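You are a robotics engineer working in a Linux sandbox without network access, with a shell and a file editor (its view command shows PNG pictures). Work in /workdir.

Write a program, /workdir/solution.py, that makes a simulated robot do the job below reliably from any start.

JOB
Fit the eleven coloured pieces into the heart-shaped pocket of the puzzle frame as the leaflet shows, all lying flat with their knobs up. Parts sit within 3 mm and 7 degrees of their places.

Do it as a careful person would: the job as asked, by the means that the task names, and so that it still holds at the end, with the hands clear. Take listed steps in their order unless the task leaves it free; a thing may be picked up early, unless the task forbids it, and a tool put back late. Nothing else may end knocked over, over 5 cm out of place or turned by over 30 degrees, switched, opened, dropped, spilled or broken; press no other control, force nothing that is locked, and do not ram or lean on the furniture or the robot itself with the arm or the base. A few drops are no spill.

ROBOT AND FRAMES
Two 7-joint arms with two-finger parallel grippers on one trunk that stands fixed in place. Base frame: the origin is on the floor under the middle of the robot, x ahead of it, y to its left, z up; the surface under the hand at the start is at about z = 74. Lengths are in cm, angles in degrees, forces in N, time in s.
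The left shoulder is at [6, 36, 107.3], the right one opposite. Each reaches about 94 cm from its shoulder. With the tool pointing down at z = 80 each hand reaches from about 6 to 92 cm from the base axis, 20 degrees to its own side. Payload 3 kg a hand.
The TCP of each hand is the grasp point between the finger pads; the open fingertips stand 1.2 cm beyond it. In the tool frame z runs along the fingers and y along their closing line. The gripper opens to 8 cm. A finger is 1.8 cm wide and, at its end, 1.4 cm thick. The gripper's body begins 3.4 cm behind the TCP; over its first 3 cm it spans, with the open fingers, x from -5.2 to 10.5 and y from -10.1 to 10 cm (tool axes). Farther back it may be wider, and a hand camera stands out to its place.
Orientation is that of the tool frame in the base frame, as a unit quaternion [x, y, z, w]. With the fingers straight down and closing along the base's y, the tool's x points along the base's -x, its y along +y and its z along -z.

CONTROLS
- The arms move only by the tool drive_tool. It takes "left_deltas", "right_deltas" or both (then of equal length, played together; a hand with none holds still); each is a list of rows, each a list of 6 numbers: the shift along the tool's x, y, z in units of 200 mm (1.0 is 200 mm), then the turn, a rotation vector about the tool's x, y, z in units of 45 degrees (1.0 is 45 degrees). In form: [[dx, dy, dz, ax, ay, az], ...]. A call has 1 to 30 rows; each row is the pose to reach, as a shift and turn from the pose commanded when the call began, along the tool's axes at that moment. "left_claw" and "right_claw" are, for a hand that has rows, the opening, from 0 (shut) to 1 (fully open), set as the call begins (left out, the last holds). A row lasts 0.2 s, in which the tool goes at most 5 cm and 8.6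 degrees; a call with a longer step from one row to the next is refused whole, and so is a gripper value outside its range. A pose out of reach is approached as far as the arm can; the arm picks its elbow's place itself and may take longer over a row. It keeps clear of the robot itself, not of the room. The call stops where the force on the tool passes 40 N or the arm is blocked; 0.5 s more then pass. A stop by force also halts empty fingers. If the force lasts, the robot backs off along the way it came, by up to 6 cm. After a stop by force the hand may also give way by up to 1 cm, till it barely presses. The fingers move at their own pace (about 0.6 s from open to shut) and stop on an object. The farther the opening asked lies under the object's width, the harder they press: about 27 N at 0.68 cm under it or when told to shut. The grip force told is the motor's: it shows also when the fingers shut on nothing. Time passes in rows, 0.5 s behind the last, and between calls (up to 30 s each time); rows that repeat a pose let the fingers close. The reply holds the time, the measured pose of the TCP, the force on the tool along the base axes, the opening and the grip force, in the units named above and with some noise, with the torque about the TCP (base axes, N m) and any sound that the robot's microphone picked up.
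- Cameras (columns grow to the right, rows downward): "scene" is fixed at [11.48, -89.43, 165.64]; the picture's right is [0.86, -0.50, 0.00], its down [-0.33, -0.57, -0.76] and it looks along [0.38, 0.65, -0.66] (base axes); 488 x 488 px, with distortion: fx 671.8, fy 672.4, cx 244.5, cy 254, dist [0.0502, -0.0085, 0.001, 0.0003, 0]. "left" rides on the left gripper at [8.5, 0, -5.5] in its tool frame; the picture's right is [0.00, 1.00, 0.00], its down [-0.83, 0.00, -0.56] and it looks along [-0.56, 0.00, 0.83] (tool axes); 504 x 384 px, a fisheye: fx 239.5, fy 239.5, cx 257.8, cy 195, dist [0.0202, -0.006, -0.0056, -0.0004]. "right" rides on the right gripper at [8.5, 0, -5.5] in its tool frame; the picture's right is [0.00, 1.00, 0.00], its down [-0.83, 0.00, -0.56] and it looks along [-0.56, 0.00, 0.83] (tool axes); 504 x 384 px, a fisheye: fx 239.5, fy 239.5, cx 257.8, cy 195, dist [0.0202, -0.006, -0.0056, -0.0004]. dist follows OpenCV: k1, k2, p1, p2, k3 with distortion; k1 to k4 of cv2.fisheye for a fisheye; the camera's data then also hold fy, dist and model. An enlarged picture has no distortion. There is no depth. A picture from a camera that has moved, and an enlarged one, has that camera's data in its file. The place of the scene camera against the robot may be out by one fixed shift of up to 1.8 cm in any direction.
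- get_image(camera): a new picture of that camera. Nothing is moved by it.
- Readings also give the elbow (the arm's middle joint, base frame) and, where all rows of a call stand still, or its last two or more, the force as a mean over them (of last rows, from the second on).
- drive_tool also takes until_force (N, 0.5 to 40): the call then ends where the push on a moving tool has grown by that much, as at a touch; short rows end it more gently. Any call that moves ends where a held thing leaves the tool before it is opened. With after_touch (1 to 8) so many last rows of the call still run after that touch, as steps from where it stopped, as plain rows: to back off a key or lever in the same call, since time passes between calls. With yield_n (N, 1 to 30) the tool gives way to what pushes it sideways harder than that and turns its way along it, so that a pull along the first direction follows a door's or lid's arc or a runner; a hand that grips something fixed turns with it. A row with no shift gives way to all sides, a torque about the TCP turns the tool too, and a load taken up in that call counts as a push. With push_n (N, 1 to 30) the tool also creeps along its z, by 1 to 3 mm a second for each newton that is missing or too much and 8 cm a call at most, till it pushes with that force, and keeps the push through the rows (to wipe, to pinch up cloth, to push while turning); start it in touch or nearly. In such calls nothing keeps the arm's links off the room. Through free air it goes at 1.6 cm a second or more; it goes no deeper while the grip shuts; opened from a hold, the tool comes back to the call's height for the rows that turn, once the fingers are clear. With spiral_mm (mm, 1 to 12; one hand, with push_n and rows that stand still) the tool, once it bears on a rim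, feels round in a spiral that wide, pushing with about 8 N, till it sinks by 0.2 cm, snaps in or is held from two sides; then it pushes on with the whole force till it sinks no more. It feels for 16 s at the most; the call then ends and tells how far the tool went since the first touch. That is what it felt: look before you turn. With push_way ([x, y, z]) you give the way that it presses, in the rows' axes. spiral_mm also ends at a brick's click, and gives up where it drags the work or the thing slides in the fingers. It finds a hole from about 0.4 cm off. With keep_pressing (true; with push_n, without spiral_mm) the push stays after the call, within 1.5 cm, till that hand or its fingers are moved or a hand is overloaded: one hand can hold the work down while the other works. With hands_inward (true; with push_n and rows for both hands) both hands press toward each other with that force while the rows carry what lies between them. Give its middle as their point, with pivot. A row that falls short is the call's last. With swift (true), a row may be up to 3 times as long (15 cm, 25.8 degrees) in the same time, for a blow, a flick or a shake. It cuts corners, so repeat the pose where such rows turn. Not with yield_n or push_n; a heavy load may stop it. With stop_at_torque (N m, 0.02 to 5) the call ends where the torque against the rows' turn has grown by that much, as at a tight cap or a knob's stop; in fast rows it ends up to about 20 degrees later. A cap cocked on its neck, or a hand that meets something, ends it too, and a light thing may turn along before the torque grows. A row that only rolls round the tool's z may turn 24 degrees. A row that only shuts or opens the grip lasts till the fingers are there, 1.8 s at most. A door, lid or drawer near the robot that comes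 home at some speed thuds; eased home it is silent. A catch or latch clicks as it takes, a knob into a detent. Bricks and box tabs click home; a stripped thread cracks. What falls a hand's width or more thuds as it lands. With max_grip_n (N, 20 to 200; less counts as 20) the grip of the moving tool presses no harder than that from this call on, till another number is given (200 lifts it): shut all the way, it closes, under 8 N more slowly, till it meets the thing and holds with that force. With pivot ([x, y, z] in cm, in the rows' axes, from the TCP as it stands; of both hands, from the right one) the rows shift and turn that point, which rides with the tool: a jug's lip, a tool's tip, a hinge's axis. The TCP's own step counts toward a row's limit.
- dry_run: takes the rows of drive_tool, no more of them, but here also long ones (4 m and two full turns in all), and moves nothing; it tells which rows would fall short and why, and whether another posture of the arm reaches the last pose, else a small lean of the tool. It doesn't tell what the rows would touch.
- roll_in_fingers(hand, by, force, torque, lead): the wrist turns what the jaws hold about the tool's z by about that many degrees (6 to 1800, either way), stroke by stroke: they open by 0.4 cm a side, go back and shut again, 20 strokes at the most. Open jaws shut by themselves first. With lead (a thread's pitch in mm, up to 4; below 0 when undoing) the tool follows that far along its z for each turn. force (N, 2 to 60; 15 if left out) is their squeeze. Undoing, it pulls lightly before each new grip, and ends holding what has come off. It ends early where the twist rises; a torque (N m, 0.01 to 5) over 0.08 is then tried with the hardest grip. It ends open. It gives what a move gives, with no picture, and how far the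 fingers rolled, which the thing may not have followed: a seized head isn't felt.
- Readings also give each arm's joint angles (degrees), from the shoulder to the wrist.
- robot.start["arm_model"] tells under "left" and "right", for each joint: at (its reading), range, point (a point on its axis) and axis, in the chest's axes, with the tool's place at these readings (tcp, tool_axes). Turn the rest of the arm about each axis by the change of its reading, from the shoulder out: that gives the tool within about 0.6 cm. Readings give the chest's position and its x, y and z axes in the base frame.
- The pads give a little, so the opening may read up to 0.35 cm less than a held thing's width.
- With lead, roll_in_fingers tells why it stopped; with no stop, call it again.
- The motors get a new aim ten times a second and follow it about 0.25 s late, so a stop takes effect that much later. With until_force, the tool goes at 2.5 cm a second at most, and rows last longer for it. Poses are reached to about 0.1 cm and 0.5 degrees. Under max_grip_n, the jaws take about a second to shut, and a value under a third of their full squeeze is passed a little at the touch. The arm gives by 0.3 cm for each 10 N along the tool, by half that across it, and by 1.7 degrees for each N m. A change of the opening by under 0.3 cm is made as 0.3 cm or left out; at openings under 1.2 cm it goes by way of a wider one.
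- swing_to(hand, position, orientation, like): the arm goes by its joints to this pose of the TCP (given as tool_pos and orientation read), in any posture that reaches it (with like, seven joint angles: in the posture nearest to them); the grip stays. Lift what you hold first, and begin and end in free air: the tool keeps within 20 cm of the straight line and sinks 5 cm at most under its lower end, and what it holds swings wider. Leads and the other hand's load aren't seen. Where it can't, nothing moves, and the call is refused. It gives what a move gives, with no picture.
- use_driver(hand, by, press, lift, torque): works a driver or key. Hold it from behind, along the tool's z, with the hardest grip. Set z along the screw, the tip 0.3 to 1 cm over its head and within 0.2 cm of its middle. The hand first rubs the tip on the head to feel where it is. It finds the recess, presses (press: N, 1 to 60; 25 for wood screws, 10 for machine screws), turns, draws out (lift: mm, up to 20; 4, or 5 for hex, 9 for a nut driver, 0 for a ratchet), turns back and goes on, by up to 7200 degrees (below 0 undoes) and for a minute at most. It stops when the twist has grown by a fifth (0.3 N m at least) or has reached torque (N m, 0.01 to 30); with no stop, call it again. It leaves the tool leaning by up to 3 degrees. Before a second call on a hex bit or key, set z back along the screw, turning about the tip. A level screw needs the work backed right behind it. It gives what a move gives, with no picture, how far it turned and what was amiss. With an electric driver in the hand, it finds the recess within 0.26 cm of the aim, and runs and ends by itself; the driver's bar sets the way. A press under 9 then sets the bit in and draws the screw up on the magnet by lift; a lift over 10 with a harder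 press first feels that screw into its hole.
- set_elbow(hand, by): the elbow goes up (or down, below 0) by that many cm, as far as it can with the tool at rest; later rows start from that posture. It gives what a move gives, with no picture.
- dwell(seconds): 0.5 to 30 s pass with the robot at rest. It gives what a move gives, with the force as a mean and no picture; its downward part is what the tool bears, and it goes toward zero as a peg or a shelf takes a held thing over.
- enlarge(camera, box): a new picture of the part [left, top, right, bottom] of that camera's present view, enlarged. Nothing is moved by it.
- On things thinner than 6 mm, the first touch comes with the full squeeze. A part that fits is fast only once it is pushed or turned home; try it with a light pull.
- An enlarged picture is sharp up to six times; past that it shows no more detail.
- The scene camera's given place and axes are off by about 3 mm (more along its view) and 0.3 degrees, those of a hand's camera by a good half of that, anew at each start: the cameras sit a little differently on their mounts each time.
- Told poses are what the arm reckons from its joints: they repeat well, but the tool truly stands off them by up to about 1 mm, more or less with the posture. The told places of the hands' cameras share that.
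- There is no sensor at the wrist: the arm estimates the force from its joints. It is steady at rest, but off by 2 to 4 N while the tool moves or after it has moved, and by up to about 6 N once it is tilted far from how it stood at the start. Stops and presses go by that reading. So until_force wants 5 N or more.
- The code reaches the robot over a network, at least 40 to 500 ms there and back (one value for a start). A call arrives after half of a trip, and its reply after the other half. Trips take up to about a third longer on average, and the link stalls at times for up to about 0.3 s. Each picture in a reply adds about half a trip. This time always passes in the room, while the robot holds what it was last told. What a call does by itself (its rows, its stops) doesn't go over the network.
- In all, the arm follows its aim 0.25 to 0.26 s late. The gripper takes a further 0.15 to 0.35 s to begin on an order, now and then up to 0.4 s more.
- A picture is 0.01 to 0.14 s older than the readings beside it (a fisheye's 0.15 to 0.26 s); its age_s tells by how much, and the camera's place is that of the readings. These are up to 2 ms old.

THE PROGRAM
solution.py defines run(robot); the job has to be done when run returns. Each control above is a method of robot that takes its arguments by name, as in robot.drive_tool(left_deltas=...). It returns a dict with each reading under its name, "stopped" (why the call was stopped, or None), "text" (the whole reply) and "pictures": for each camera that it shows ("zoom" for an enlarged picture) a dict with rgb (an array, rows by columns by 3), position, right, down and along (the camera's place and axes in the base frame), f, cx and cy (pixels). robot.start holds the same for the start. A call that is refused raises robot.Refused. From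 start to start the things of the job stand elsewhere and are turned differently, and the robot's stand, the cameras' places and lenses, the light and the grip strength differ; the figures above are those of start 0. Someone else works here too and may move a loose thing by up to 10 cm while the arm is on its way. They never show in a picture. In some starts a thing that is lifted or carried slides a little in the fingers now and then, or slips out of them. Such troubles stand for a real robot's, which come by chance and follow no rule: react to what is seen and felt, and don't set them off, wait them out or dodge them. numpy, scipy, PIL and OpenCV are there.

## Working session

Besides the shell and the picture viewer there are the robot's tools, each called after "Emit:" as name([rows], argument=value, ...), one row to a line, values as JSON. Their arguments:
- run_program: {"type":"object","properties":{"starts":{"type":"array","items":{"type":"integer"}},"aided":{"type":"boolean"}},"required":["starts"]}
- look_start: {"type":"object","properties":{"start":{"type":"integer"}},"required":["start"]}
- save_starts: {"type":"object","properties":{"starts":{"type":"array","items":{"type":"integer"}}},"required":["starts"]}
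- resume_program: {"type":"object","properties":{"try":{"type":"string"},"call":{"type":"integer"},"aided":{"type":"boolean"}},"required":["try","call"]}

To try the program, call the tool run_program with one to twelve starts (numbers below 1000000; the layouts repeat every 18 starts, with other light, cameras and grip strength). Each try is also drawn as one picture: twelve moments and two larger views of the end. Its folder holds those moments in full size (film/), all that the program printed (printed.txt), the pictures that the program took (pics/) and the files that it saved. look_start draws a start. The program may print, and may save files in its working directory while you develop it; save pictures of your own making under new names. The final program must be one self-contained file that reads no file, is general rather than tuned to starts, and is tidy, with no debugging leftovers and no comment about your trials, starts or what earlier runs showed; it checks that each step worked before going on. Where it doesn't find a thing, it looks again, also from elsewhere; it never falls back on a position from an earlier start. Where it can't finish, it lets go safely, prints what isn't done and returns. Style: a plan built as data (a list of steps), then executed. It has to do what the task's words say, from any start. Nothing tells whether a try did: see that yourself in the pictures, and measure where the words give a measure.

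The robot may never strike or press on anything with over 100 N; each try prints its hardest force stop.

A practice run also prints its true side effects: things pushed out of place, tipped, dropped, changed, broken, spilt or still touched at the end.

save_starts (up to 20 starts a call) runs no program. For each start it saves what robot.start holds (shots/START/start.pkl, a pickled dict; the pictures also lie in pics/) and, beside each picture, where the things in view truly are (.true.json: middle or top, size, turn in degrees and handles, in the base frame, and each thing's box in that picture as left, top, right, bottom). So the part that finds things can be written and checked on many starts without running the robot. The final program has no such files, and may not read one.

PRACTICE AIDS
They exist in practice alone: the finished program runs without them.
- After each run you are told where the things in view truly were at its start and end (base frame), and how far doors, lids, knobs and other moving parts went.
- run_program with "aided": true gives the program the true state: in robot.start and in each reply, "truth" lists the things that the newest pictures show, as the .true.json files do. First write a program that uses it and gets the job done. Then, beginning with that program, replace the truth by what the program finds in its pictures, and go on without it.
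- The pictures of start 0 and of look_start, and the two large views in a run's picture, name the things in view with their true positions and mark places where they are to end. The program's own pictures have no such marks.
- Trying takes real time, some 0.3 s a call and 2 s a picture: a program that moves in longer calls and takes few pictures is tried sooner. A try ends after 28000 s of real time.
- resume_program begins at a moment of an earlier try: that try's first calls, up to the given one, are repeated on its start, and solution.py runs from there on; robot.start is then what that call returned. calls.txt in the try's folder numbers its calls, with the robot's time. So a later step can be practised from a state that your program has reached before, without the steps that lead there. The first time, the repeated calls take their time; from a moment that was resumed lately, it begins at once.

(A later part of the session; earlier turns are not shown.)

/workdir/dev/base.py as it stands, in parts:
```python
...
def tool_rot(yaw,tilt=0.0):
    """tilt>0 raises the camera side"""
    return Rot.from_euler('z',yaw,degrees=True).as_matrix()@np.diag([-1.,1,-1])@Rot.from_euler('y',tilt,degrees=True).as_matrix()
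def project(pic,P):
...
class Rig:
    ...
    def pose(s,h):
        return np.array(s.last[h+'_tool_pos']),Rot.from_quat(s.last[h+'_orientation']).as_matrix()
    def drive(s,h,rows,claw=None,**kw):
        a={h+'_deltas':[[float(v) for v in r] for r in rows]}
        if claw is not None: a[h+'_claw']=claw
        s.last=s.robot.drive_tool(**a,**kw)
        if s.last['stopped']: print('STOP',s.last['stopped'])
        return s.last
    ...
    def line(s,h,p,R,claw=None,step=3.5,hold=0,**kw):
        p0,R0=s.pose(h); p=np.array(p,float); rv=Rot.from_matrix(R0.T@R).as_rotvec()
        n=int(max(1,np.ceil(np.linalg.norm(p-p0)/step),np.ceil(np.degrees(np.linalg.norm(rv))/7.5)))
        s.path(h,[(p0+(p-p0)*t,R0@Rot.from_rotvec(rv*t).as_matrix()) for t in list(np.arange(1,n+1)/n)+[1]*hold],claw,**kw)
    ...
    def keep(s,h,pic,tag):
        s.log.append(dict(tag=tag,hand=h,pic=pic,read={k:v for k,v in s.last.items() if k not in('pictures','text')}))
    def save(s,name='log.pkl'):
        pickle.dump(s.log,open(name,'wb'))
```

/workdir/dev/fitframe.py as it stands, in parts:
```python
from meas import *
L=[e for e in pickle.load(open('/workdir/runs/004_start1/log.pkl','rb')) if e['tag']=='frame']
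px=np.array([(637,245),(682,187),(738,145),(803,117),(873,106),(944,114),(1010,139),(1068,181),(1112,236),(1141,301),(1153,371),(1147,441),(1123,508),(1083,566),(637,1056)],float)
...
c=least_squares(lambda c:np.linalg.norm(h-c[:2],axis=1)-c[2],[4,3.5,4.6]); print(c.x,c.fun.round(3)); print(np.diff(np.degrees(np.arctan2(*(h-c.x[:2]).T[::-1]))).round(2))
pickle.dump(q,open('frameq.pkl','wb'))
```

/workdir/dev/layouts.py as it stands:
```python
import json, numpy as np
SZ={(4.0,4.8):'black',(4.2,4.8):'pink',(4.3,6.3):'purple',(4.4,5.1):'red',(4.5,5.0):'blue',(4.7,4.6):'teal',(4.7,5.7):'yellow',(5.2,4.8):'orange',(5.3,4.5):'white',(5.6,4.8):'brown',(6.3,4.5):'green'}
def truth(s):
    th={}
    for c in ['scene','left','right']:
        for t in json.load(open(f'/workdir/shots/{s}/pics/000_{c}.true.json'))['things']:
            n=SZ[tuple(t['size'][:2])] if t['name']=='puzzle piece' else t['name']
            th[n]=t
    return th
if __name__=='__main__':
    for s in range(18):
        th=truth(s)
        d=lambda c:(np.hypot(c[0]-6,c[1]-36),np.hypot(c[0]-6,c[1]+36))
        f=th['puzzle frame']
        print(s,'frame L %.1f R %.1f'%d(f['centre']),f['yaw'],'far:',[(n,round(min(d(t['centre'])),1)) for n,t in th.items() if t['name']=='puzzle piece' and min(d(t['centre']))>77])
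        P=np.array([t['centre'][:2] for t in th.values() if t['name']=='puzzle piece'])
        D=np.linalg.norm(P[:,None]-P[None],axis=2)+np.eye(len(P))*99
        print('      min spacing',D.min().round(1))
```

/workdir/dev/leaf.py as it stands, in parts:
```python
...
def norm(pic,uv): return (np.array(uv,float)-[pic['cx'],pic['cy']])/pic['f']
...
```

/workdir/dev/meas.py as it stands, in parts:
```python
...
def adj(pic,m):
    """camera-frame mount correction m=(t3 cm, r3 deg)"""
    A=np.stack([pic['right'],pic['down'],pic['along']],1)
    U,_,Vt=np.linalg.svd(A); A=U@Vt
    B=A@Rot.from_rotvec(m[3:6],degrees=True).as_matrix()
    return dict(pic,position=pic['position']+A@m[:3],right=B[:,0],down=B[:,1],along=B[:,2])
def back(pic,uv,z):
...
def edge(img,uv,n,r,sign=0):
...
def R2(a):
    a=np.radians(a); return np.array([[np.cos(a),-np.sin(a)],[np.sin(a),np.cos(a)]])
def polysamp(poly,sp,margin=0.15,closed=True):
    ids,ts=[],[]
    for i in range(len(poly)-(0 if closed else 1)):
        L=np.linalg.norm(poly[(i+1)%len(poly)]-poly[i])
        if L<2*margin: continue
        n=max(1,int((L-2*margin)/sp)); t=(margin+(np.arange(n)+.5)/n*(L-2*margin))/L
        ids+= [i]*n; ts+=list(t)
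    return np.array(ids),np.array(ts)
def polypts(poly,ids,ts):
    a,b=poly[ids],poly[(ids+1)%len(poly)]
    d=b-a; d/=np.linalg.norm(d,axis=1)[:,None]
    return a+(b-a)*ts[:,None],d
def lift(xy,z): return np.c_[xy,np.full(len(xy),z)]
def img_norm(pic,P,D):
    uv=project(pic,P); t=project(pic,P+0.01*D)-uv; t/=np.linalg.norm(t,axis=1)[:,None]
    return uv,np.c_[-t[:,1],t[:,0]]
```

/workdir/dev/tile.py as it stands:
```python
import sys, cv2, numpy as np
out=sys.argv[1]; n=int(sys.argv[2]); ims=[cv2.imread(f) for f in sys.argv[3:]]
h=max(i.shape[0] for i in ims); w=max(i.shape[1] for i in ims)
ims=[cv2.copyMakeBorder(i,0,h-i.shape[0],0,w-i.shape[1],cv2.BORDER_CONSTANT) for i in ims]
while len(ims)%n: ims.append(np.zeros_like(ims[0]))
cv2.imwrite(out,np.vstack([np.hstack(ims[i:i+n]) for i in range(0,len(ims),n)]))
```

```bash
cd /workdir/dev; cat > fitpieces.py <<'E'
from meas import *
from layouts import truth
from scipy.sparse import lil_matrix
np.set_printoptions(suppress=True,linewidth=170)
LOG=pickle.load(open('/workdir/runs/004_start1/log.pkl','rb'))
L=[e for e in LOG if e['tag']!='frame']
fq=pickle.load(open('frameq.pkl','rb'))
CX,CY,RR,TIP=4.005,3.480,4.644,-7.761
a0=np.arccos(-CX/RR); d=np.array([0-CX,TIP-CY]); a1=np.arctan2(d[1],d[0])+np.arccos(RR/np.linalg.norm(d))
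print('arc',np.degrees([a0,a1,(a0-a1)/13]), np.degrees(np.arctan2(fq['half'][13,1]-CY,fq['half'][13,0]-CX)))
a1=np.arctan2(fq['half'][13,1]-CY,fq['half'][13,0]-CX)
aa=np.linspace(a1,a0,14); right=np.c_[CX+RR*np.cos(aa),CY+RR*np.sin(aa)]
HEART=np.vstack([[0,TIP],right,(right[::-1][1:]*[-1,1])])  # CCW: 0 tip, 1..14 right (14 cusp), 15..27 left
J=dict(A=(404,108),B=(369,362),C=(121,385),D=(429,420),E=(637,353),F=(637,245),G=(752,452),H=(891,367),I=(924,112),J=(1127,498),K=(1016,642),L=(785,596),M=(745,540),N=(543,627),O=(434,547),P=(274,656),Q=(453,851),R=(543,765),S=(758,829),T=(793,885))
JN=list(J); cm=lambda p:np.array([(p[0]-637)/60,(594-p[1])/60])
J0=np.array([cm(J[k]) for k in JN])
KN=dict(teal=(274,259),red=(495,270),yellow=(782,270),purple=(1022,305),orange=(285,487),white=(585,487),green=(921,512),blue=(432,689),black=(671,686),pink=(853,715),brown=(623,891))
# CCW chains of inner edges; rim edges by index (edge i runs HEART[i]->HEART[i+1])
CELL=dict(teal=('CBA',range(18,24)),red=('ABDEF',range(14,18)),yellow=('FEGHI',range(9,14)),purple=('IHJ',range(3,9)),orange=('PODBC',range(24,28)),
          white=('DONMGED',[]),green=('JHGMLK',range(0,2)),blue=('QRNOP',[27]),black=('NRSLMN',[]),pink=('KLST',[0]),brown=('TSRQ',[27,0]))
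CELL['purple']=('IHJ',range(2,9)); CELL['green']=('JHGMLK',range(0,3))
NAMES=list(CELL)
def lines(n,Jx,g,gr):
    ch,rim=CELL[n]; out=[]
    for a,b in zip(ch,ch[1:]): out.append((Jx[JN.index(a)],Jx[JN.index(b)],g))
    for i in rim: out.append((HEART[i],HEART[(i+1)%28],gr))
    return out
def inset(ls):
    Ns=[];cs=[]
    for a,b,g in ls:
        d=(b-a)/np.linalg.norm(b-a); nn=np.array([d[1],-d[0]]); Ns.append(nn); cs.append(nn@a-g)
    return np.array([np.linalg.solve([Ns[i-1],Ns[i]],[cs[i-1],cs[i]]) for i in range(len(ls))])
K0=np.array([cm(KN[n]) for n in NAMES])
T=truth(1); pose0=[]
for i,n in enumerate(NAMES):
    P=inset(lines(n,J0,.03,.06)); c=(P.min(0)+P.max(0))/2
    print(n,np.ptp(P,axis=0).round(2),T[n]['size'],np.linalg.norm(np.roll(P,-1,0)-P,axis=1).round(2))
    pose0.append(np.r_[np.array(T[n]['centre'][:2])+R2(T[n]['yaw'])@(K0[i]-c),T[n]['yaw']])
NV=len(L)
sizes=dict(J=40,K=22,g=2,h=4,pose=33,m=12,dv=6*NV)
def unpack(x):
    q={};i=0
    for k,s in sizes.items(): q[k]=x[i:i+s]; i+=s
    for k,s in (('J',2),('K',2),('pose',3),('m',6),('dv',6)): q[k]=q[k].reshape(-1,s)
    return q
x=np.r_[J0.ravel(),K0.ravel(),.03,.06,74.05,1.0,2.9,.65,np.ravel(pose0),np.zeros(12),np.zeros(6*NV)]
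def model(q):
    return [inset(lines(n,q['J'],*q['g']))-q['K'][i] for i,n in enumerate(NAMES)]
def cam(q,k): return adj(L[k]['pic'],q['m'][int(L[k]['hand']=='left')]+q['dv'][k])
def W(q,i,xy,h): return lift(xy@R2(q['pose'][i,2]).T+q['pose'][i,:2],q['h'][0]+h)
def knobsil(q,i,pic):
    v=pic['position'][:2]-q['pose'][i,:2]; D=np.linalg.norm(v)
    return D,np.arctan2(v[1],v[0])
for rng in (9,5,3,2,2):
    q=unpack(x); M=model(q); obs=[]
    for k,e in enumerate(L):
        i=NAMES.index(e['tag']); pic=cam(q,k); Rz=R2(q['pose'][i,2])
        ids,ts=polysamp(M[i],0.12,0.12); xy,d=polypts(M[i],ids,ts); nw=np.c_[d[:,1],-d[:,0]]@Rz.T
        v=pic['position']-W(q,i,xy,0.5); face=(v[:,:2]*nw).sum(1)/np.linalg.norm(v,axis=1)
        tipuv=project(pic,W(q,i,np.zeros((1,2)),2.9))
        for lev,sel in ((1,face<-0.02),(0,face>0.25),(1,face>0.3)):
            P=W(q,i,xy,q['h'][1]*lev); uv,n=img_norm(pic,P,lift(d@Rz.T,0))
            off,s=edge(pic['rgb'],uv,n,rng)
            ok=sel&(uv>8).all(1)&(uv<495).all(1)&(s>3)&(np.linalg.norm(uv-tipuv,axis=1)>0.95*pic['f']/16)
            kind=0 if sel is not None and lev==1 and (face[sel]<0).all() else (1 if lev==0 else 2)
            obs.append((k,i,kind,ids[ok],ts[ok],(uv+n*off[:,None])[ok],n[ok]*np.sign(((project(pic,P+lift(nw,0)*.05)-uv)*n).sum(1))[ok,None]))
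        # knob: flat top circle (inside the chamfer)
        a=np.linspace(0,2*np.pi,40,endpoint=False); c=np.c_[np.cos(a),np.sin(a)]
        P=W(q,i,c*(q['h'][3]-.1),q['h'][2]+.1); uv,n=img_norm(pic,P,lift(np.c_[-c[:,1],c[:,0]]@Rz.T,0))
        off,s=edge(pic['rgb'],uv,n,min(rng,3)); ok=s>2.5
        if rng<=3: obs.append((k,i,3,None,c[ok],(uv+n*off[:,None])[ok],n[ok]))
    def f(x,raw=False):
        q=unpack(x); M=model(q); pics=[cam(q,k) for k in range(NV)]; r=[]
        for k,i,kind,ids,ts,u,n in obs:
            if kind==3: P=W(q,i,ts*(q['h'][3]-.1),q['h'][2]+.1)
            else: P=W(q,i,polypts(M[i],ids,ts)[0],q['h'][1]*(kind!=1))
            r.append(((project(pics[k],P)-u)*n).sum(1)*(1 if raw else (1,.3,.1,.4)[kind]))
        if raw: return r
        pr=np.r_[(q['J']-J0).ravel()/.04,(q['K']-K0).ravel()/.04,q['m'][:,:3].ravel()/.2,q['m'][:,3:].ravel()/.2,(q['m'][0]-fq['m'])/.01,(q['dv'][:,:3]/.02).ravel(),(q['dv'][:,3:]/.04).ravel(),(q['h']-[74.05,1,2.9,.65])/[.1,.2,.1,.1]]
        return np.r_[np.concatenate(r)/.6,pr*1.5]
    r=least_squares(f,x,loss='soft_l1',x_scale='jac',max_nfev=6); x=r.x; q=unpack(x); rr=f(x,True)
    print(rng,[(kd,np.median(v).round(2),(1.48*np.median(np.abs(v))).round(2)) for kd in range(4) for v in [np.concatenate([a for a,o in zip(rr,obs) if o[2]==kd]+[np.zeros(1)])]],q['g'].round(4),q['h'].round(3),q['m'].round(3).tolist(),flush=True)
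M=model(q)
print(np.c_[q['J'],q['J']-J0].round(3)); print(np.c_[q['K'],q['K']-K0].round(3)); print(q['dv'].std(0))
for i,n in enumerate(NAMES):
    e=np.concatenate([np.c_[o[3],a] for a,o in zip(rr,obs) if o[1]==i and o[2]==0])
    P=M[i]; Q=np.roll(P,-1,0); cr=P[:,0]*Q[:,1]-P[:,1]*Q[:,0]
    print(n,np.ptp(P,axis=0).round(3),T[n]['size'][:2],'yaw',q['pose'][i,2].round(2),T[n]['yaw'],'centroid',(((P+Q)*cr[:,None]).sum(0)/(3*cr.sum())).round(3),[float(np.median(e[e[:,0]==j,1]).round(2)) if (e[:,0]==j).any() else None for j in range(len(P))])
pickle.dump(dict(q=q,M=dict(zip(NAMES,M)),K=dict(zip(NAMES,q['K'])),HEART=HEART,pose=dict(zip(NAMES,q['pose']))),open('pieces.pkl','wb'))
E
time python3 fitpieces.py
```

```text
arc [149.5874832  -42.51295825  14.77695703] -41.93886847243416
teal [4.69 4.55] [4.7, 4.6, 3.0] [4.13 4.21 1.21 1.18 1.18 1.18 1.18 1.33]
red [4.4  5.12] [4.4, 5.1, 3.0] [4.21 1.36 3.6  1.73 1.21 1.18 1.18 1.08]
yellow [4.71 5.66] [4.7, 5.7, 3.0] [1.74 2.49 2.68 4.2  0.8  1.18 1.18 1.18 1.21]
purple [4.32 6.41] [4.3, 6.3, 3.0] [4.28 4.47 0.91 1.18 1.18 1.18 1.18 1.18 1.5 ]
orange [5.15 4.86] [5.2, 4.8, 3.0] [3.24 2.09 1.37 4.11 0.97 1.18 1.18 1.95]
white [5.32 4.5 ] [5.3, 4.5, 3.0] [2.08 2.22 3.63 1.44 2.5  3.6 ]
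green [6.32 4.52] [6.3, 4.5, 3.0] [4.48 2.68 1.45 1.12 3.92 1.61 1.18 0.2 ]
blue [4.45 5.03] [4.5, 5.0, 3.0] [2.09 2.27 2.22 3.23 4.36]
black [3.97 4.74] [4.0, 4.8, 3.0] [2.26 3.68 3.86 1.11 3.62]
pink [4.23 4.75] [4.2, 4.8, 3.0] [3.86 3.87 1.07 5.42]
brown [5.64 4.79] [5.6, 4.8, 3.0] [1.09 3.71 2.09 4.54 3.81]
9 [(0, np.float64(0.44), np.float64(1.67)), (1, np.float64(-0.33), np.float64(2.47)), (2, np.float64(2.79), np.float64(4.33)), (3, np.float64(0.0), np.float64(0.0))] [0.0317 0.0608] [74.061  1.012  2.9    0.65 ] [[0.001, -0.008, 0.012, 0.019, 0.002, 0.031], [-0.016, -0.001, -0.042, 0.001, -0.049, -0.034]]
5 [(0, np.float64(0.35), np.float64(1.24)), (1, np.float64(-0.2), np.float64(2.11)), (2, np.float64(2.89), np.float64(4.28)), (3, np.float64(0.0), np.float64(0.0))] [0.032 0.061] [74.061  1.011  2.9    0.65 ] [[0.001, -0.008, 0.012, 0.018, 0.003, 0.031], [-0.016, -0.001, -0.046, 0.001, -0.048, -0.033]]
3 [(0, np.float64(0.09), np.float64(0.4)), (1, np.float64(-0.83), np.float64(1.35)), (2, np.float64(1.73), np.float64(2.6)), (3, np.float64(-0.03), np.float64(1.07))] [0.0357 0.0641] [74.059  1.022  2.855  0.653] [[0.001, -0.007, 0.021, 0.016, 0.006, 0.032], [-0.019, 0.0, -0.102, -0.001, -0.059, -0.045]]
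2 [(0, np.float64(0.04), np.float64(0.32)), (1, np.float64(-0.71), np.float64(1.16)), (2, np.float64(1.53), np.float64(2.27)), (3, np.float64(0.03), np.float64(1.03))] [0.0368 0.0657] [74.058  1.026  2.839  0.654] [[0.001, -0.007, 0.025, 0.017, 0.007, 0.032], [-0.021, 0.0, -0.122, -0.001, -0.063, -0.016]]
2 [(0, np.float64(0.04), np.float64(0.3)), (1, np.float64(-0.72), np.float64(1.31)), (2, np.float64(1.86), np.float64(2.76)), (3, np.float64(0.09), np.float64(1.04))] [0.037  0.0658] [74.058  1.027  2.837  0.654] [[0.001, -0.007, 0.026, 0.017, 0.007, 0.032], [-0.021, 0.0, -0.124, -0.001, -0.063, -0.012]]
[[-3.835  8.09   0.048 -0.01 ]
 [-4.463  3.843  0.004 -0.024]
 [-8.59   3.472  0.01  -0.011]
 [-3.456  2.91   0.011  0.01 ]
 [-0.023  4.028 -0.023  0.012]
 [-0.021  5.817 -0.021  0.   ]
 [ 1.886  2.331 -0.03  -0.036]
 [ 4.235  3.786  0.002  0.003]
 [ 4.8    8.013  0.016 -0.021]
 [ 8.143  1.612 -0.024  0.012]
 [ 6.318 -0.8    0.001  0.   ]
 [ 2.464 -0.01  -0.003  0.023]
 [ 1.792  0.897 -0.008 -0.003]
 [-1.55  -0.569  0.017 -0.019]
 [-3.372  0.815  0.011  0.032]
 [-6.059 -1.026 -0.009  0.008]
 [-3.047 -4.303  0.02  -0.019]
 [-1.554 -2.825  0.013  0.025]
 [ 2.012 -3.925 -0.005 -0.008]
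 [ 2.611 -4.84   0.011  0.01 ]]
[[-6.036  5.58   0.014 -0.004]
 [-2.365  5.426  0.002  0.026]
 [ 2.418  5.372  0.002 -0.028]
 [ 6.411  4.8   -0.006 -0.017]
 [-5.866  1.785  0.     0.002]
 [-0.861  1.777  0.006 -0.007]
 [ 4.738  1.356  0.005 -0.011]
 [-3.415 -1.592  0.002 -0.009]
 [ 0.557 -1.538 -0.01  -0.004]
 [ 3.603 -2.02   0.003 -0.004]
 [-0.223 -4.948  0.01   0.002]]
[0.02707607 0.02293405 0.03664944 0.04370815 0.051336   0.01737272]
teal [4.729 4.558] [4.7, 4.6] yaw 152.52 152.0 centroid [-0.016 -0.003] [-0.19, 0.07, -0.0, -0.22, -0.14, 0.25, 0.25, 0.24]
red [4.365 5.085] [4.4, 5.1] yaw 154.79 155.0 centroid [ 0.006 -0.023] [0.03, 0.21, 0.71, -0.1, 0.59, 0.38, 0.05, -0.16]
yellow [4.742 5.68 ] [4.7, 5.7] yaw -116.82 -117.0 centroid [0.002 0.001] [-0.08, -0.19, None, -0.01, -0.37, -0.21, 0.03, -0.08, -0.02]
purple [4.304 6.389] [4.3, 6.3] yaw 13.72 14.0 centroid [ 0.026 -0.   ] [0.08, 0.06, 0.11, 0.09, -0.05, -0.03, 0.24, -0.18, -0.35]
orange [5.149 4.814] [5.2, 4.8] yaw 96.7 96.0 centroid [ 0.006 -0.015] [-0.13, -0.2, 0.08, 0.35, -0.63, -0.24, 0.33, 0.14]
white [5.266 4.512] [5.3, 4.5] yaw -157.58 -158.0 centroid [-0.011 -0.006] [-0.1, -0.01, 0.11, 0.24, -0.23, 0.14]
green [6.312 4.507] [6.3, 4.5] yaw -46.8 -47.0 centroid [ 0.017 -0.001] [-0.01, -0.19, 0.6, -0.69, 0.19, 0.36, -0.32, None]
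blue [4.463 5.063] [4.5, 5.0] yaw 132.81 133.0 centroid [ 0.004 -0.016] [0.3, 0.11, -0.37, 0.18, 0.04]
black [3.943 4.727] [4.0, 4.8] yaw 13.85 14.0 centroid [ 0.014 -0.002] [-0.13, 0.08, 0.04, -0.12, 0.08]
pink [4.217 4.743] [4.2, 4.8] yaw 89.59 90.0 centroid [ 0.013 -0.005] [None, 0.09, -0.83, 0.05]
brown [5.616 4.797] [5.6, 4.8] yaw -39.82 -40.0 centroid [ 0.008 -0.015] [-0.47, 0.05, 0.17, None, 0.24]
real	0m27.372s
user	0m30.490s
sys	0m0.207s
```

```bash
cd /workdir/dev; cat >> meas.py <<'E'
class Res: pass
def gn(f,x,iters=4,nrob=None,eps=1e-4):
    x=x.copy()
    for _ in range(iters):
        r=f(x); J=np.stack([(f(x+eps*e)-r)/eps for e in np.eye(len(x))],1)
        for _ in range(1):
            dx=np.zeros(len(x))
            for k in range(6):
                rr=r+J@dx; w=1/(1+rr**2)
                if nrob is not None: w[len(r)-nrob:]=1
                dx=-np.linalg.solve(J.T@(J*w[:,None])+1e-6*np.eye(len(x)),J.T@(w*r))
        x+=dx
    o=Res(); o.x=x; return o
E
python3 - <<'E'
s=open('fitpieces.py').read()
s=s.replace("r=least_squares(f,x,loss='soft_l1',x_scale='jac',max_nfev=6)","r=gn(f,x,2,40+22+12+6+6*NV+4)")
s=s.replace("(1,.3,.1,.4)","(1,.25,.0,.3)").replace("for rng in (9,5,3,2,2)","for rng in (9,5,3,2,2,2)")
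s=s.replace("(q['J']-J0).ravel()/.04,(q['K']-K0).ravel()/.04","(q['J']-J0).ravel()/.03,(q['K']-K0).ravel()/.02")
open('fitpieces.py','w').write(s)
E
time python3 fitpieces.py | tail -52 | sed 's/np.float64//g'
```

```text
black [3.97 4.74] [4.0, 4.8, 3.0] [2.26 3.68 3.86 1.11 3.62]
pink [4.23 4.75] [4.2, 4.8, 3.0] [3.86 3.87 1.07 5.42]
brown [5.64 4.79] [5.6, 4.8, 3.0] [1.09 3.71 2.09 4.54 3.81]
9 [(0, (0.0), (0.19)), (1, (0.04), (0.63)), (2, (-0.0), (0.95)), (3, (0.0), (0.0))] [0.0478 0.0823] [74.098  1.125  2.9    0.65 ] [[0.031, 0.008, -0.006, 0.005, 0.026, 0.032], [-0.14, 0.023, -0.273, -0.12, 0.001, -0.168]]
5 [(0, (0.0), (0.17)), (1, (0.02), (0.55)), (2, (0.21), (0.65)), (3, (0.0), (0.0))] [0.0485 0.0821] [74.101  1.124  2.9    0.65 ] [[0.03, 0.009, -0.006, 0.005, 0.026, 0.032], [-0.157, 0.02, -0.27, -0.133, 0.045, -0.144]]
3 [(0, (-0.0), (0.18)), (1, (0.01), (0.57)), (2, (0.37), (0.76)), (3, (0.08), (0.54))] [0.0472 0.0823] [74.101  1.122  2.885  0.651] [[0.03, 0.008, -0.006, 0.005, 0.026, 0.032], [-0.151, 0.05, -0.277, -0.04, 0.033, -0.151]]
2 [(0, (-0.0), (0.19)), (1, (0.0), (0.54)), (2, (0.35), (0.72)), (3, (0.05), (0.43))] [0.0475 0.0824] [74.102  1.121  2.881  0.65 ] [[0.03, 0.009, -0.006, 0.005, 0.026, 0.032], [-0.15, 0.05, -0.275, -0.042, 0.027, -0.155]]
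2 [(0, (-0.0), (0.19)), (1, (-0.0), (0.55)), (2, (0.34), (0.71)), (3, (0.03), (0.4))] [0.0477 0.0824] [74.102  1.122  2.879  0.65 ] [[0.03, 0.009, -0.006, 0.005, 0.026, 0.032], [-0.149, 0.049, -0.274, -0.046, 0.026, -0.151]]
2 [(0, (-0.0), (0.18)), (1, (-0.0), (0.54)), (2, (0.33), (0.71)), (3, (0.04), (0.4))] [0.0477 0.0824] [74.102  1.122  2.879  0.65 ] [[0.03, 0.009, -0.006, 0.005, 0.026, 0.032], [-0.149, 0.047, -0.274, -0.05, 0.026, -0.152]]
[[-3.834  8.093  0.049 -0.007]
 [-4.462  3.823  0.005 -0.043]
 [-8.596  3.441  0.004 -0.042]
 [-3.459  2.891  0.008 -0.009]
 [-0.008  4.037 -0.008  0.02 ]
 [-0.001  5.817 -0.001  0.   ]
 [ 1.91   2.322 -0.007 -0.045]
 [ 4.236  3.779  0.003 -0.005]
 [ 4.817  8.029  0.034 -0.005]
 [ 8.164  1.595 -0.003 -0.005]
 [ 6.318 -0.796  0.001  0.004]
 [ 2.462 -0.024 -0.005  0.009]
 [ 1.805  0.889  0.005 -0.011]
 [-1.548 -0.583  0.019 -0.033]
 [-3.37   0.803  0.013  0.019]
 [-6.048 -1.036  0.002 -0.003]
 [-3.057 -4.294  0.01  -0.01 ]
 [-1.557 -2.828  0.009  0.022]
 [ 2.017 -3.948  0.001 -0.032]
 [ 2.597 -4.852 -0.003 -0.002]]
[[-6.046  5.565  0.004 -0.018]
 [-2.362  5.39   0.005 -0.01 ]
 [ 2.439  5.38   0.022 -0.02 ]
 [ 6.429  4.791  0.013 -0.025]
 [-5.861  1.77   0.006 -0.013]
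 [-0.854  1.768  0.013 -0.015]
 [ 4.753  1.347  0.02  -0.02 ]
 [-3.409 -1.604  0.008 -0.021]
 [ 0.578 -1.549  0.011 -0.015]
 [ 3.61  -2.026  0.01  -0.009]
 [-0.217 -4.954  0.016 -0.004]]
[0.00835429 0.01002498 0.00773759 0.01374047 0.01165554 0.00706563]
teal [4.703 4.559] [4.7, 4.6] yaw 152.5 152.0 centroid [-0.007 -0.005] [-0.07, 0.02, -0.11, -0.11, -0.05, 0.16, 0.08, -0.11]
red [4.361 5.073] [4.4, 5.1] yaw 154.99 155.0 centroid [0.006 0.004] [-0.03, 0.06, -0.02, -0.02, 0.17, -0.16, 0.0, 0.07]
yellow [4.718 5.659] [4.7, 5.7] yaw -116.62 -117.0 centroid [-0.008 -0.009] [-0.0, -0.12, None, 0.01, -0.27, -0.09, 0.13, 0.05, -0.22]
purple [4.275 6.349] [4.3, 6.3] yaw 13.87 14.0 centroid [0.008 0.   ] [0.03, 0.01, 0.11, 0.04, -0.07, -0.01, 0.28, 0.02, -0.02]
orange [5.12  4.776] [5.2, 4.8] yaw 96.51 96.0 centroid [ 0.009 -0.016] [-0.05, 0.19, 0.0, 0.26, -0.22, -0.13, 0.08, 0.13]
white [5.271 4.511] [5.3, 4.5] yaw -157.54 -158.0 centroid [-0.006 -0.003] [-0.03, 0.0, -0.04, 0.05, -0.03, -0.09]
green [6.268 4.47 ] [6.3, 4.5] yaw -46.88 -47.0 centroid [0.003 0.002] [0.01, -0.05, 0.22, -0.25, 0.17, 0.2, -0.15, None]
blue [4.423 5.007] [4.5, 5.0] yaw 132.84 133.0 centroid [ 0.003 -0.007] [0.05, 0.1, -0.73, 0.02, 0.02]
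black [3.922 4.715] [4.0, 4.8] yaw 14.0 14.0 centroid [-0.004 -0.005] [-0.01, 0.02, 0.02, 0.17, 0.01]
pink [4.176 4.708] [4.2, 4.8] yaw 89.74 90.0 centroid [ 0.004 -0.003] [None, 0.03, -0.03, 0.03]
brown [5.576 4.757] [5.6, 4.8] yaw -39.49 -40.0 centroid [-0.005 -0.009] [-0.12, 0.01, 0.05, None, 0.03]
real	0m22.225s
user	0m24.158s
sys	0m0.118s
```

```bash
cd /workdir; python3 -c "
import pickle
d=pickle.load(open('dev/pieces.pkl','rb')); print(d['pose'])"
cat > dev/ex4.py <<'E'
def run(robot):
    g=Rig(robot); t0=time.time(); h='right'
    def rep(s):
        p,R=g.pose(h); print(s,p,Rot.from_matrix(R@np.diag([-1.,1,-1])).as_euler('xyz',degrees=True).round(2),'F',g.last[h+'_ft_force'],'w',g.last[h+'_grip_width'],g.last[h+'_grasp_force'],'t',g.last['clock'],g.last['stopped'])
    try:
        g.line('left',[38,40,104],tool_rot(0))
        for yaw,tilt,claw in ((0,0,1.0),(0,0,0.3),(0,0,0.16),(0,0,0),(0,15,0.16),(0,30,0.16)):
            R=tool_rot(yaw,tilt)
            g.line(h,[50,-13,80],R,claw=claw,hold=2); rep('above')
            if tilt==0:
                g.keep(h,robot.enlarge(camera=h,box=[140,190,376,330] if claw>.5 else [195,215,320,330])['pictures']['zoom'],'finger')
            g.line(h,[50,-13,74.5],R,step=0.3,until_force=6); rep('touch %s %s'%(tilt,claw))
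            g.last=robot.dwell(seconds=0.5); rep('  dwell')
            g.line(h,[50,-13,80],R)
        R=tool_rot(0); P=np.array([50,-13,80.])
        g.line(h,P,R,hold=1); rep('fine')
        for d in ([.02,0,0],[.02,0,0],[.02,0,0],[-.02,0,0],[-.02,0,0],[-.05,0,0],[0,.02,0],[0,.02,0],[0,-.02,0],[0,-.05,0],[0,0,1],[0,0,1],[0,0,-1],[0,0,-1]):
            g.drive(h,[np.r_[np.array(d)/20,0,0,0]]); rep(str(d))
        for a in (.2,.2,-.2,-.2,-.5):
            g.drive(h,[[0,0,0,0,0,a/45]]); rep('turn %s'%a)
        for i in range(4):
            g.line(h,P,R); rep('servo')
    finally:
        g.save(); print(time.time()-t0)
E
cat dev/base.py dev/ex4.py > solution.py
```

```text
{'teal': array([ 50.94716822,   1.50191786, 152.49731225]), 'red': array([ 63.02182675,  30.3294222 , 154.98971048]), 'yellow': array([  76.13491301,  -22.76021807, -116.61507304]), 'purple': array([ 69.74003901, -36.46489275,  13.87132635]), 'orange': array([ 57.49027383, -39.59313217,  96.51029117]), 'white': array([  66.63431279,   20.02009097, -157.54278875]), 'green': array([ 62.27513353, -23.56838125, -46.88415479]), 'blue': array([ 47.99604248, -23.27419195, 132.84220593]), 'black': array([39.60277747, 27.86020117, 13.99778214]), 'pink': array([74.8233575 , 33.70771965, 89.74409504]), 'brown': array([ 75.80699072,  19.44987226, -39.49472   ])}
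```

Emit:
run_program(starts=[1])

```text
start 1: the program ran to its end; ended at 84 s after 53 calls; force stops 1, the hardest at 40 N; side effects: none; picture: runs/006_start1/film.png
truly, at the start (base frame, cm): puzzle frame middle [66.7, -0.3, 74.9], turned -91.0 degrees; puzzle piece middle [62.8, 30.3, 75.5], turned 155.0 degrees; puzzle piece middle [76.0, -22.7, 75.5], turned -117.0 degrees; puzzle piece middle [51.0, 1.3, 75.5], turned 152.0 degrees; puzzle piece middle [69.7, -36.5, 75.5], turned 14.0 degrees; puzzle piece middle [57.9, -39.7, 75.5], turned 96.0 degrees; puzzle piece middle [62.5, -23.7, 75.5], turned -47.0 degrees; puzzle piece middle [66.5, 20.1, 75.5], turned -158.0 degrees; puzzle piece middle [48.4, -23.5, 75.5], turned 133.0 degrees; puzzle piece middle [75.2, 34.3, 75.5], turned 90.0 degrees; puzzle piece middle [39.4, 27.9, 75.5], turned 14.0 degrees; puzzle piece middle [75.5, 19.3, 75.5], turned -40.0 degrees; leaflet middle [93.5, 0.7, 87.3], turned -89.0 degrees
truly, at the end (base frame, cm): puzzle frame middle [66.7, -0.3, 74.9], turned -91.0 degrees; puzzle piece middle [62.8, 30.3, 75.5], turned 155.0 degrees; puzzle piece middle [76.0, -22.7, 75.5], turned -117.0 degrees; puzzle piece middle [51.0, 1.3, 75.5], turned 152.0 degrees; puzzle piece middle [69.7, -36.5, 75.5], turned 14.0 degrees; puzzle piece middle [57.9, -39.7, 75.5], turned 96.0 degrees; puzzle piece middle [62.5, -23.7, 75.5], turned -47.0 degrees; puzzle piece middle [66.5, 20.1, 75.5], turned -158.0 degrees; puzzle piece middle [48.4, -23.5, 75.5], turned 133.0 degrees; puzzle piece middle [75.2, 34.3, 75.5], turned 90.0 degrees; puzzle piece middle [39.4, 27.9, 75.5], turned 14.0 degrees; puzzle piece middle [75.5, 19.3, 75.5], turned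 -40.0 degrees; leaflet middle [93.5, 0.7, 87.3], turned -89.0 degrees
 pose now lies on the row's line, as far along as the tool got
  dwell [ 50.01 -13.05  75.53] [-1.300e-01  3.013e+01 -3.000e-02] F [-0.4, 1.3, -0.6] w 1.29 0.1 t 56.9 None
fine [ 50.09 -12.98  79.94] [-0.46 -0.12 -0.34] F [0.9, 2.8, -2.3] w 1.29 0.0 t 59.9 None
[0.02, 0, 0] [ 50.07 -12.99  79.92] [-0.46 -0.   -0.34] F [0.9, 2.8, -2.3] w 1.29 0.0 t 61.0 None
[0.02, 0, 0] [ 50.07 -12.98  79.92] [-0.46 -0.   -0.34] F [0.9, 2.7, -2.3] w 1.29 0.0 t 62.0 None
[0.02, 0, 0] [ 49.93 -12.99  79.93] [-0.46 -0.   -0.34] F [0.0, 1.7, -2.0] w 1.29 0.1 t 63.0 None
[-0.02, 0, 0] [ 49.94 -12.99  79.93] [-0.46 -0.   -0.34] F [0.0, 1.8, -2.1] w 1.29 0.1 t 64.0 None
[-0.02, 0, 0] [ 50.03 -12.99  79.96] [-0.46 -0.   -0.34] F [-1.2, 0.6, -1.2] w 1.29 0.0 t 65.0 None
[-0.05, 0, 0] [ 50.03 -12.99  79.97] [-0.46 -0.   -0.34] F [-1.2, 0.6, -1.2] w 1.29 0.0 t 66.0 None
[0, 0.02, 0] [ 50.03 -12.99  79.97] [-0.46 -0.   -0.34] F [-1.1, 0.6, -1.2] w 1.29 0.0 t 67.1 None
[0, 0.02, 0] [ 50.03 -12.99  79.97] [-0.46 -0.   -0.34] F [-1.2, 0.5, -1.2] w 1.29 0.1 t 68.1 None
[0, -0.02, 0] [ 50.03 -12.99  79.97] [-0.46 -0.   -0.34] F [-1.2, 0.6, -1.2] w 1.29 0.0 t 69.1 None
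[0, -0.05, 0] [ 50.1  -13.03  79.94] [-0.46 -0.   -0.34] F [-0.7, 2.1, -0.9] w 1.29 0.1 t 70.1 None
[0, 0, 1] [ 50.1  -13.03  79.01] [-0.46 -0.   -0.34] F [-1.0, 2.3, 1.5] w 1.29 0.0 t 71.2 None
[0, 0, 1] [ 50.11 -13.01  77.93] [-0.46 -0.   -0.34] F [-0.3, 0.5, 1.0] w 1.29 0.0 t 72.2 None
[0, 0, -1] [ 50.07 -13.05  78.98] [-0.46 -0.   -0.34] F [-1.7, 0.6, -2.0] w 1.29 0.1 t 73.2 None
[0, 0, -1] [ 50.08 -13.08  79.93] [-0.46 -0.12 -0.34] F [-1.0, 0.1, -2.0] w 1.29 0.2 t 74.2 None
turn 0.2 [ 50.1  -13.04  79.97] [-0.46 -0.   -0.34] F [-0.5, 0.0, -2.4] w 1.29 0.1 t 75.2 None
turn 0.2 [ 50.1  -13.04  79.97] [-0.46 -0.   -0.34] F [-0.6, 0.0, -2.4] w 1.29 0.1 t 76.2 None
turn -0.2 [ 50.1  -13.04  79.97] [-0.46 -0.   -0.34] F [-0.6, 0.0, -2.4] w 1.29 0.0 t 77.3 None
turn -0.2 [ 50.1  -13.04  79.97] [-0.46 -0.   -0.34] F [-0.5, -0.1, -2.4] w 1.29 0.0 t 78.3 None
turn -0.5 [ 50.1  -13.04  79.97] [-0.34  0.    0.34] F [-0.1, 0.1, -1.8] w 1.29 0.0 t 79.3 None
servo [ 50.01 -12.98  79.97] [ 0.34 -0.12  0.23] F [-0.1, 0.1, -0.2] w 1.29 0.2 t 80.3 None
servo [ 49.96 -13.06  80.  ] [-0.    0.34 -0.34] F [1.0, 0.5, -1.5] w 1.29 0.0 t 81.3 None
servo [ 50.04 -12.98  80.01] [-0.46 -0.11  0.23] F [0.4, 1.1, -0.4] w 1.29 0.0 t 82.3 None
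servo [ 50.01 -12.96  80.01] [ 0.34 -0.11 -0.34] F [-1.0, 0.9, -2.0] w 1.29 0.1 t 83.4 None
55.11127710342407
```

```bash
cd /workdir/runs/006_start1/; cat printed.txt | head -32; cd pics; python3 ../../../dev/tile.py /workdir/dev/t.png 2 $(ls *zoom.png)
```

```text
above [ 50.02 -13.    80.02] [0. 0. 0.] F [0.9, 1.4, -0.4] w 7.99 0.0 t 5.3 None
STOP stopped in row 19 (right hand): the force on the tool changed by as much as was asked; the commanded pose now lies on the row's line, as far along as the tool got
touch 0 1.0 [ 50.01 -13.    75.22] [0. 0. 0.] F [-0.2, 1.3, 0.5] w 7.99 0.1 t 10.4 stopped in row 19 (right hand): the force on the tool changed by as much as was asked; the commanded pose now lies on the row's line, as far along as the tool got
  dwell [ 50.01 -12.99  75.22] [0. 0. 0.] F [0.4, 2.0, -0.9] w 7.99 0.2 t 11.7 None
above [ 50.06 -13.01  80.08] [0. 0. 0.] F [0.8, 1.6, -0.3] w 2.41 0.1 t 15.0 None
STOP stopped in row 18 (right hand): the force on the tool passed its limit at 40 N (the readings are from after the stop); the commanded pose is now the measured one
touch 0 0.3 [ 49.99 -12.99  75.28] [0.   0.11 0.  ] F [0.5, 0.4, -0.9] w 2.41 0.2 t 19.8 stopped in row 18 (right hand): the force on the tool passed its limit at 40 N (the readings are from after the stop); the commanded pose is now the measured one
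  dwell [ 50.01 -12.98  75.24] [0.   0.11 0.  ] F [0.2, 0.6, -1.2] w 2.41 0.0 t 21.2 None
above [ 50.12 -12.99  80.09] [0. 0. 0.] F [-0.7, 1.6, -2.1] w 1.29 0.0 t 24.2 None
STOP stopped in row 19 (right hand): the force on the tool changed by as much as was asked; the commanded pose now lies on the row's line, as far along as the tool got
touch 0 0.16 [ 50.01 -13.    75.24] [0. 0. 0.] F [0.2, 1.3, -1.2] w 1.29 0.0 t 29.2 stopped in row 19 (right hand): the force on the tool changed by as much as was asked; the commanded pose now lies on the row's line, as far along as the tool got
  dwell [ 50.02 -13.    75.24] [0. 0. 0.] F [0.2, 1.3, -1.3] w 1.29 0.1 t 30.6 None
above [ 50.05 -13.04  80.08] [0. 0. 0.] F [-1.2, 2.1, -1.1] w 0.0 27.3 t 33.2 None
STOP stopped in row 18 (right hand): the force on the tool changed by as much as was asked; the commanded pose now lies on the row's line, as far along as the tool got
touch 0 0 [ 50.03 -12.92  75.22] [0. 0. 0.] F [0.3, 0.8, -0.7] w 0.0 27.1 t 38.2 stopped in row 18 (right hand): the force on the tool changed by as much as was asked; the commanded pose now lies on the row's line, as far along as the tool got
  dwell [ 50.03 -12.92  75.22] [0. 0. 0.] F [0.3, 0.8, -0.6] w 0.0 26.7 t 39.5 None
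above [ 50.07 -13.03  80.03] [ 0.   15.06  0.  ] F [0.4, 0.0, -0.8] w 1.29 0.1 t 42.4 None
STOP stopped in row 18 (right hand): the force on the tool changed by as much as was asked; the commanded pose now lies on the row's line, as far along as the tool got
touch 15 0.16 [ 49.95 -12.95  75.41] [ 0.   15.06  0.  ] F [0.6, 1.4, -0.5] w 1.29 0.0 t 46.8 stopped in row 18 (right hand): the force on the tool changed by as much as was asked; the commanded pose now lies on the row's line, as far along as the tool got
  dwell [ 49.97 -12.96  75.41] [ 0.   15.06  0.  ] F [0.5, 1.3, -0.4] w 1.29 0.1 t 48.1 None
above [ 50.01 -12.94  79.97] [-1.300e-01  3.027e+01 -3.000e-02] F [-0.8, 1.6, -1.0] w 1.29 0.1 t 51.2 None
STOP stopped in row 18 (right hand): the force on the tool changed by as much as was asked; the commanded pose now lies on the row's line, as far along as the tool got
touch 30 0.16 [ 50.1  -13.    75.52] [-1.300e-01  3.013e+01 -3.000e-02] F [0.0, 0.6, 0.0] w 1.29 0.1 t 55.6 stopped in row 18 (right hand): the force on the tool changed by as much as was asked; the commanded pose now lies on the row's line, as far along as the tool got
  dwell [ 50.01 -13.05  75.53] [-1.300e-01  3.013e+01 -3.000e-02] F [-0.4, 1.3, -0.6] w 1.29 0.1 t 56.9 None
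fine [ 50.09 -12.98  79.94] [-0.46 -0.12 -0.34] F [0.9, 2.8, -2.3] w 1.29 0.0 t 59.9 None
[0.02, 0, 0] [ 50.07 -12.99  79.92] [-0.46 -0.   -0.34] F [0.9, 2.8, -2.3] w 1.29 0.0 t 61.0 None
[0.02, 0, 0] [ 50.07 -12.98  79.92] [-0.46 -0.   -0.34] F [0.9, 2.7, -2.3] w 1.29 0.0 t 62.0 None
[0.02, 0, 0] [ 49.93 -12.99  79.93] [-0.46 -0.   -0.34] F [0.0, 1.7, -2.0] w 1.29 0.1 t 63.0 None
[-0.02, 0, 0] [ 49.94 -12.99  79.93] [-0.46 -0.   -0.34] F [0.0, 1.8, -2.1] w 1.29 0.1 t 64.0 None
[-0.02, 0, 0] [ 50.03 -12.99  79.96] [-0.46 -0.   -0.34] F [-1.2, 0.6, -1.2] w 1.29 0.0 t 65.0 None
[-0.05, 0, 0] [ 50.03 -12.99  79.97] [-0.46 -0.   -0.34] F [-1.2, 0.6, -1.2] w 1.29 0.0 t 66.0 None
[0, 0.02, 0] [ 50.03 -12.99  79.97] [-0.46 -0.   -0.34] F [-1.1, 0.6, -1.2] w 1.29 0.0 t 67.1 None
```

View /workdir/dev/t.png

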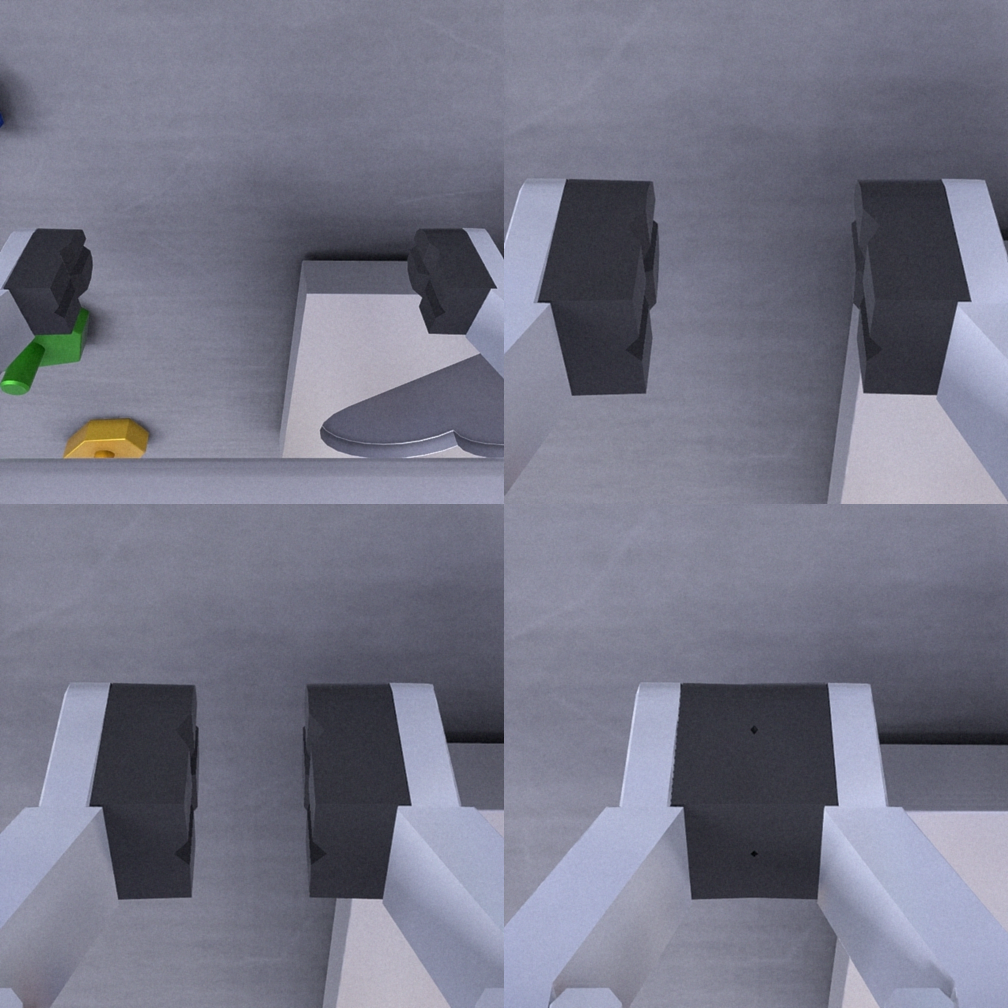

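```bash
cd /workdir; cat > dev/ex5.py <<'E'
def run(robot):
    g=Rig(robot); t0=time.time(); h='right'
    C=list(g.pose(h)); rng=np.random.default_rng(0)
    def go(poses,**kw):
        p0,R0=C
        rows=[np.r_[R0.T@(p-p0)/20,Rot.from_matrix(R0.T@R).as_rotvec(degrees=True)/45] for p,R in poses]
        g.drive(h,rows,**kw); C[:]=poses[-1]
    def line(p,R,step=3.5,hold=0,**kw):
        p0,R0=C; p=np.array(p,float); rv=Rot.from_matrix(R0.T@R).as_rotvec()
        n=int(max(1,np.ceil(np.linalg.norm(p-p0)/step),np.ceil(np.degrees(np.linalg.norm(rv))/7.5)))
        go([(p0+(p-p0)*t,R0@Rot.from_rotvec(rv*t).as_matrix()) for t in list(np.arange(1,n+1)/n)+[1]*hold],**kw)
    def rep(s):
        p,R=g.pose(h); print('%-22s'%s,(10*(p-C[0])).round(1),Rot.from_matrix(R@C[1].T).as_rotvec(degrees=True).round(2),'F',g.last[h+'_ft_force'],g.last[h+'_joint angles'])
    np.set_printoptions(suppress=True)
    g.line('left',[38,40,104],tool_rot(0))
    P=np.array([62,-10,84.]); R=tool_rot(0)
    line(P,R); rep('arrive')
    g.last=robot.dwell(seconds=2); rep('dwell')
    for i in range(6):
        d=rng.normal(size=3)*[2,2,0.5]
        line(P+d,tool_rot(rng.normal()*10,rng.normal()*5)); rep('away'); line(P,R); rep('back')
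    for i in range(3):
        line(P+[0,0,1],R); rep('up'); line(P,R,step=.2); rep('down slow'); line(P,R,hold=5); rep('hold')
    for i in range(12):
        line(P+[0.02*(i+1),0,0],R); rep('x %d'%i)
    for i in range(8):
        line(P+[0.24,0.02*(i+1),0],R); rep('y %d'%i)
    for i in range(10):
        line(P,tool_rot(.15*i)); rep('yaw %d'%i)
    for i in range(10):
        line(P-[0,0,.1*i],R); rep('z %d'%i)
    print(time.time()-t0)
E
cat dev/base.py dev/ex5.py > solution.py
```

```text
(no output)
```

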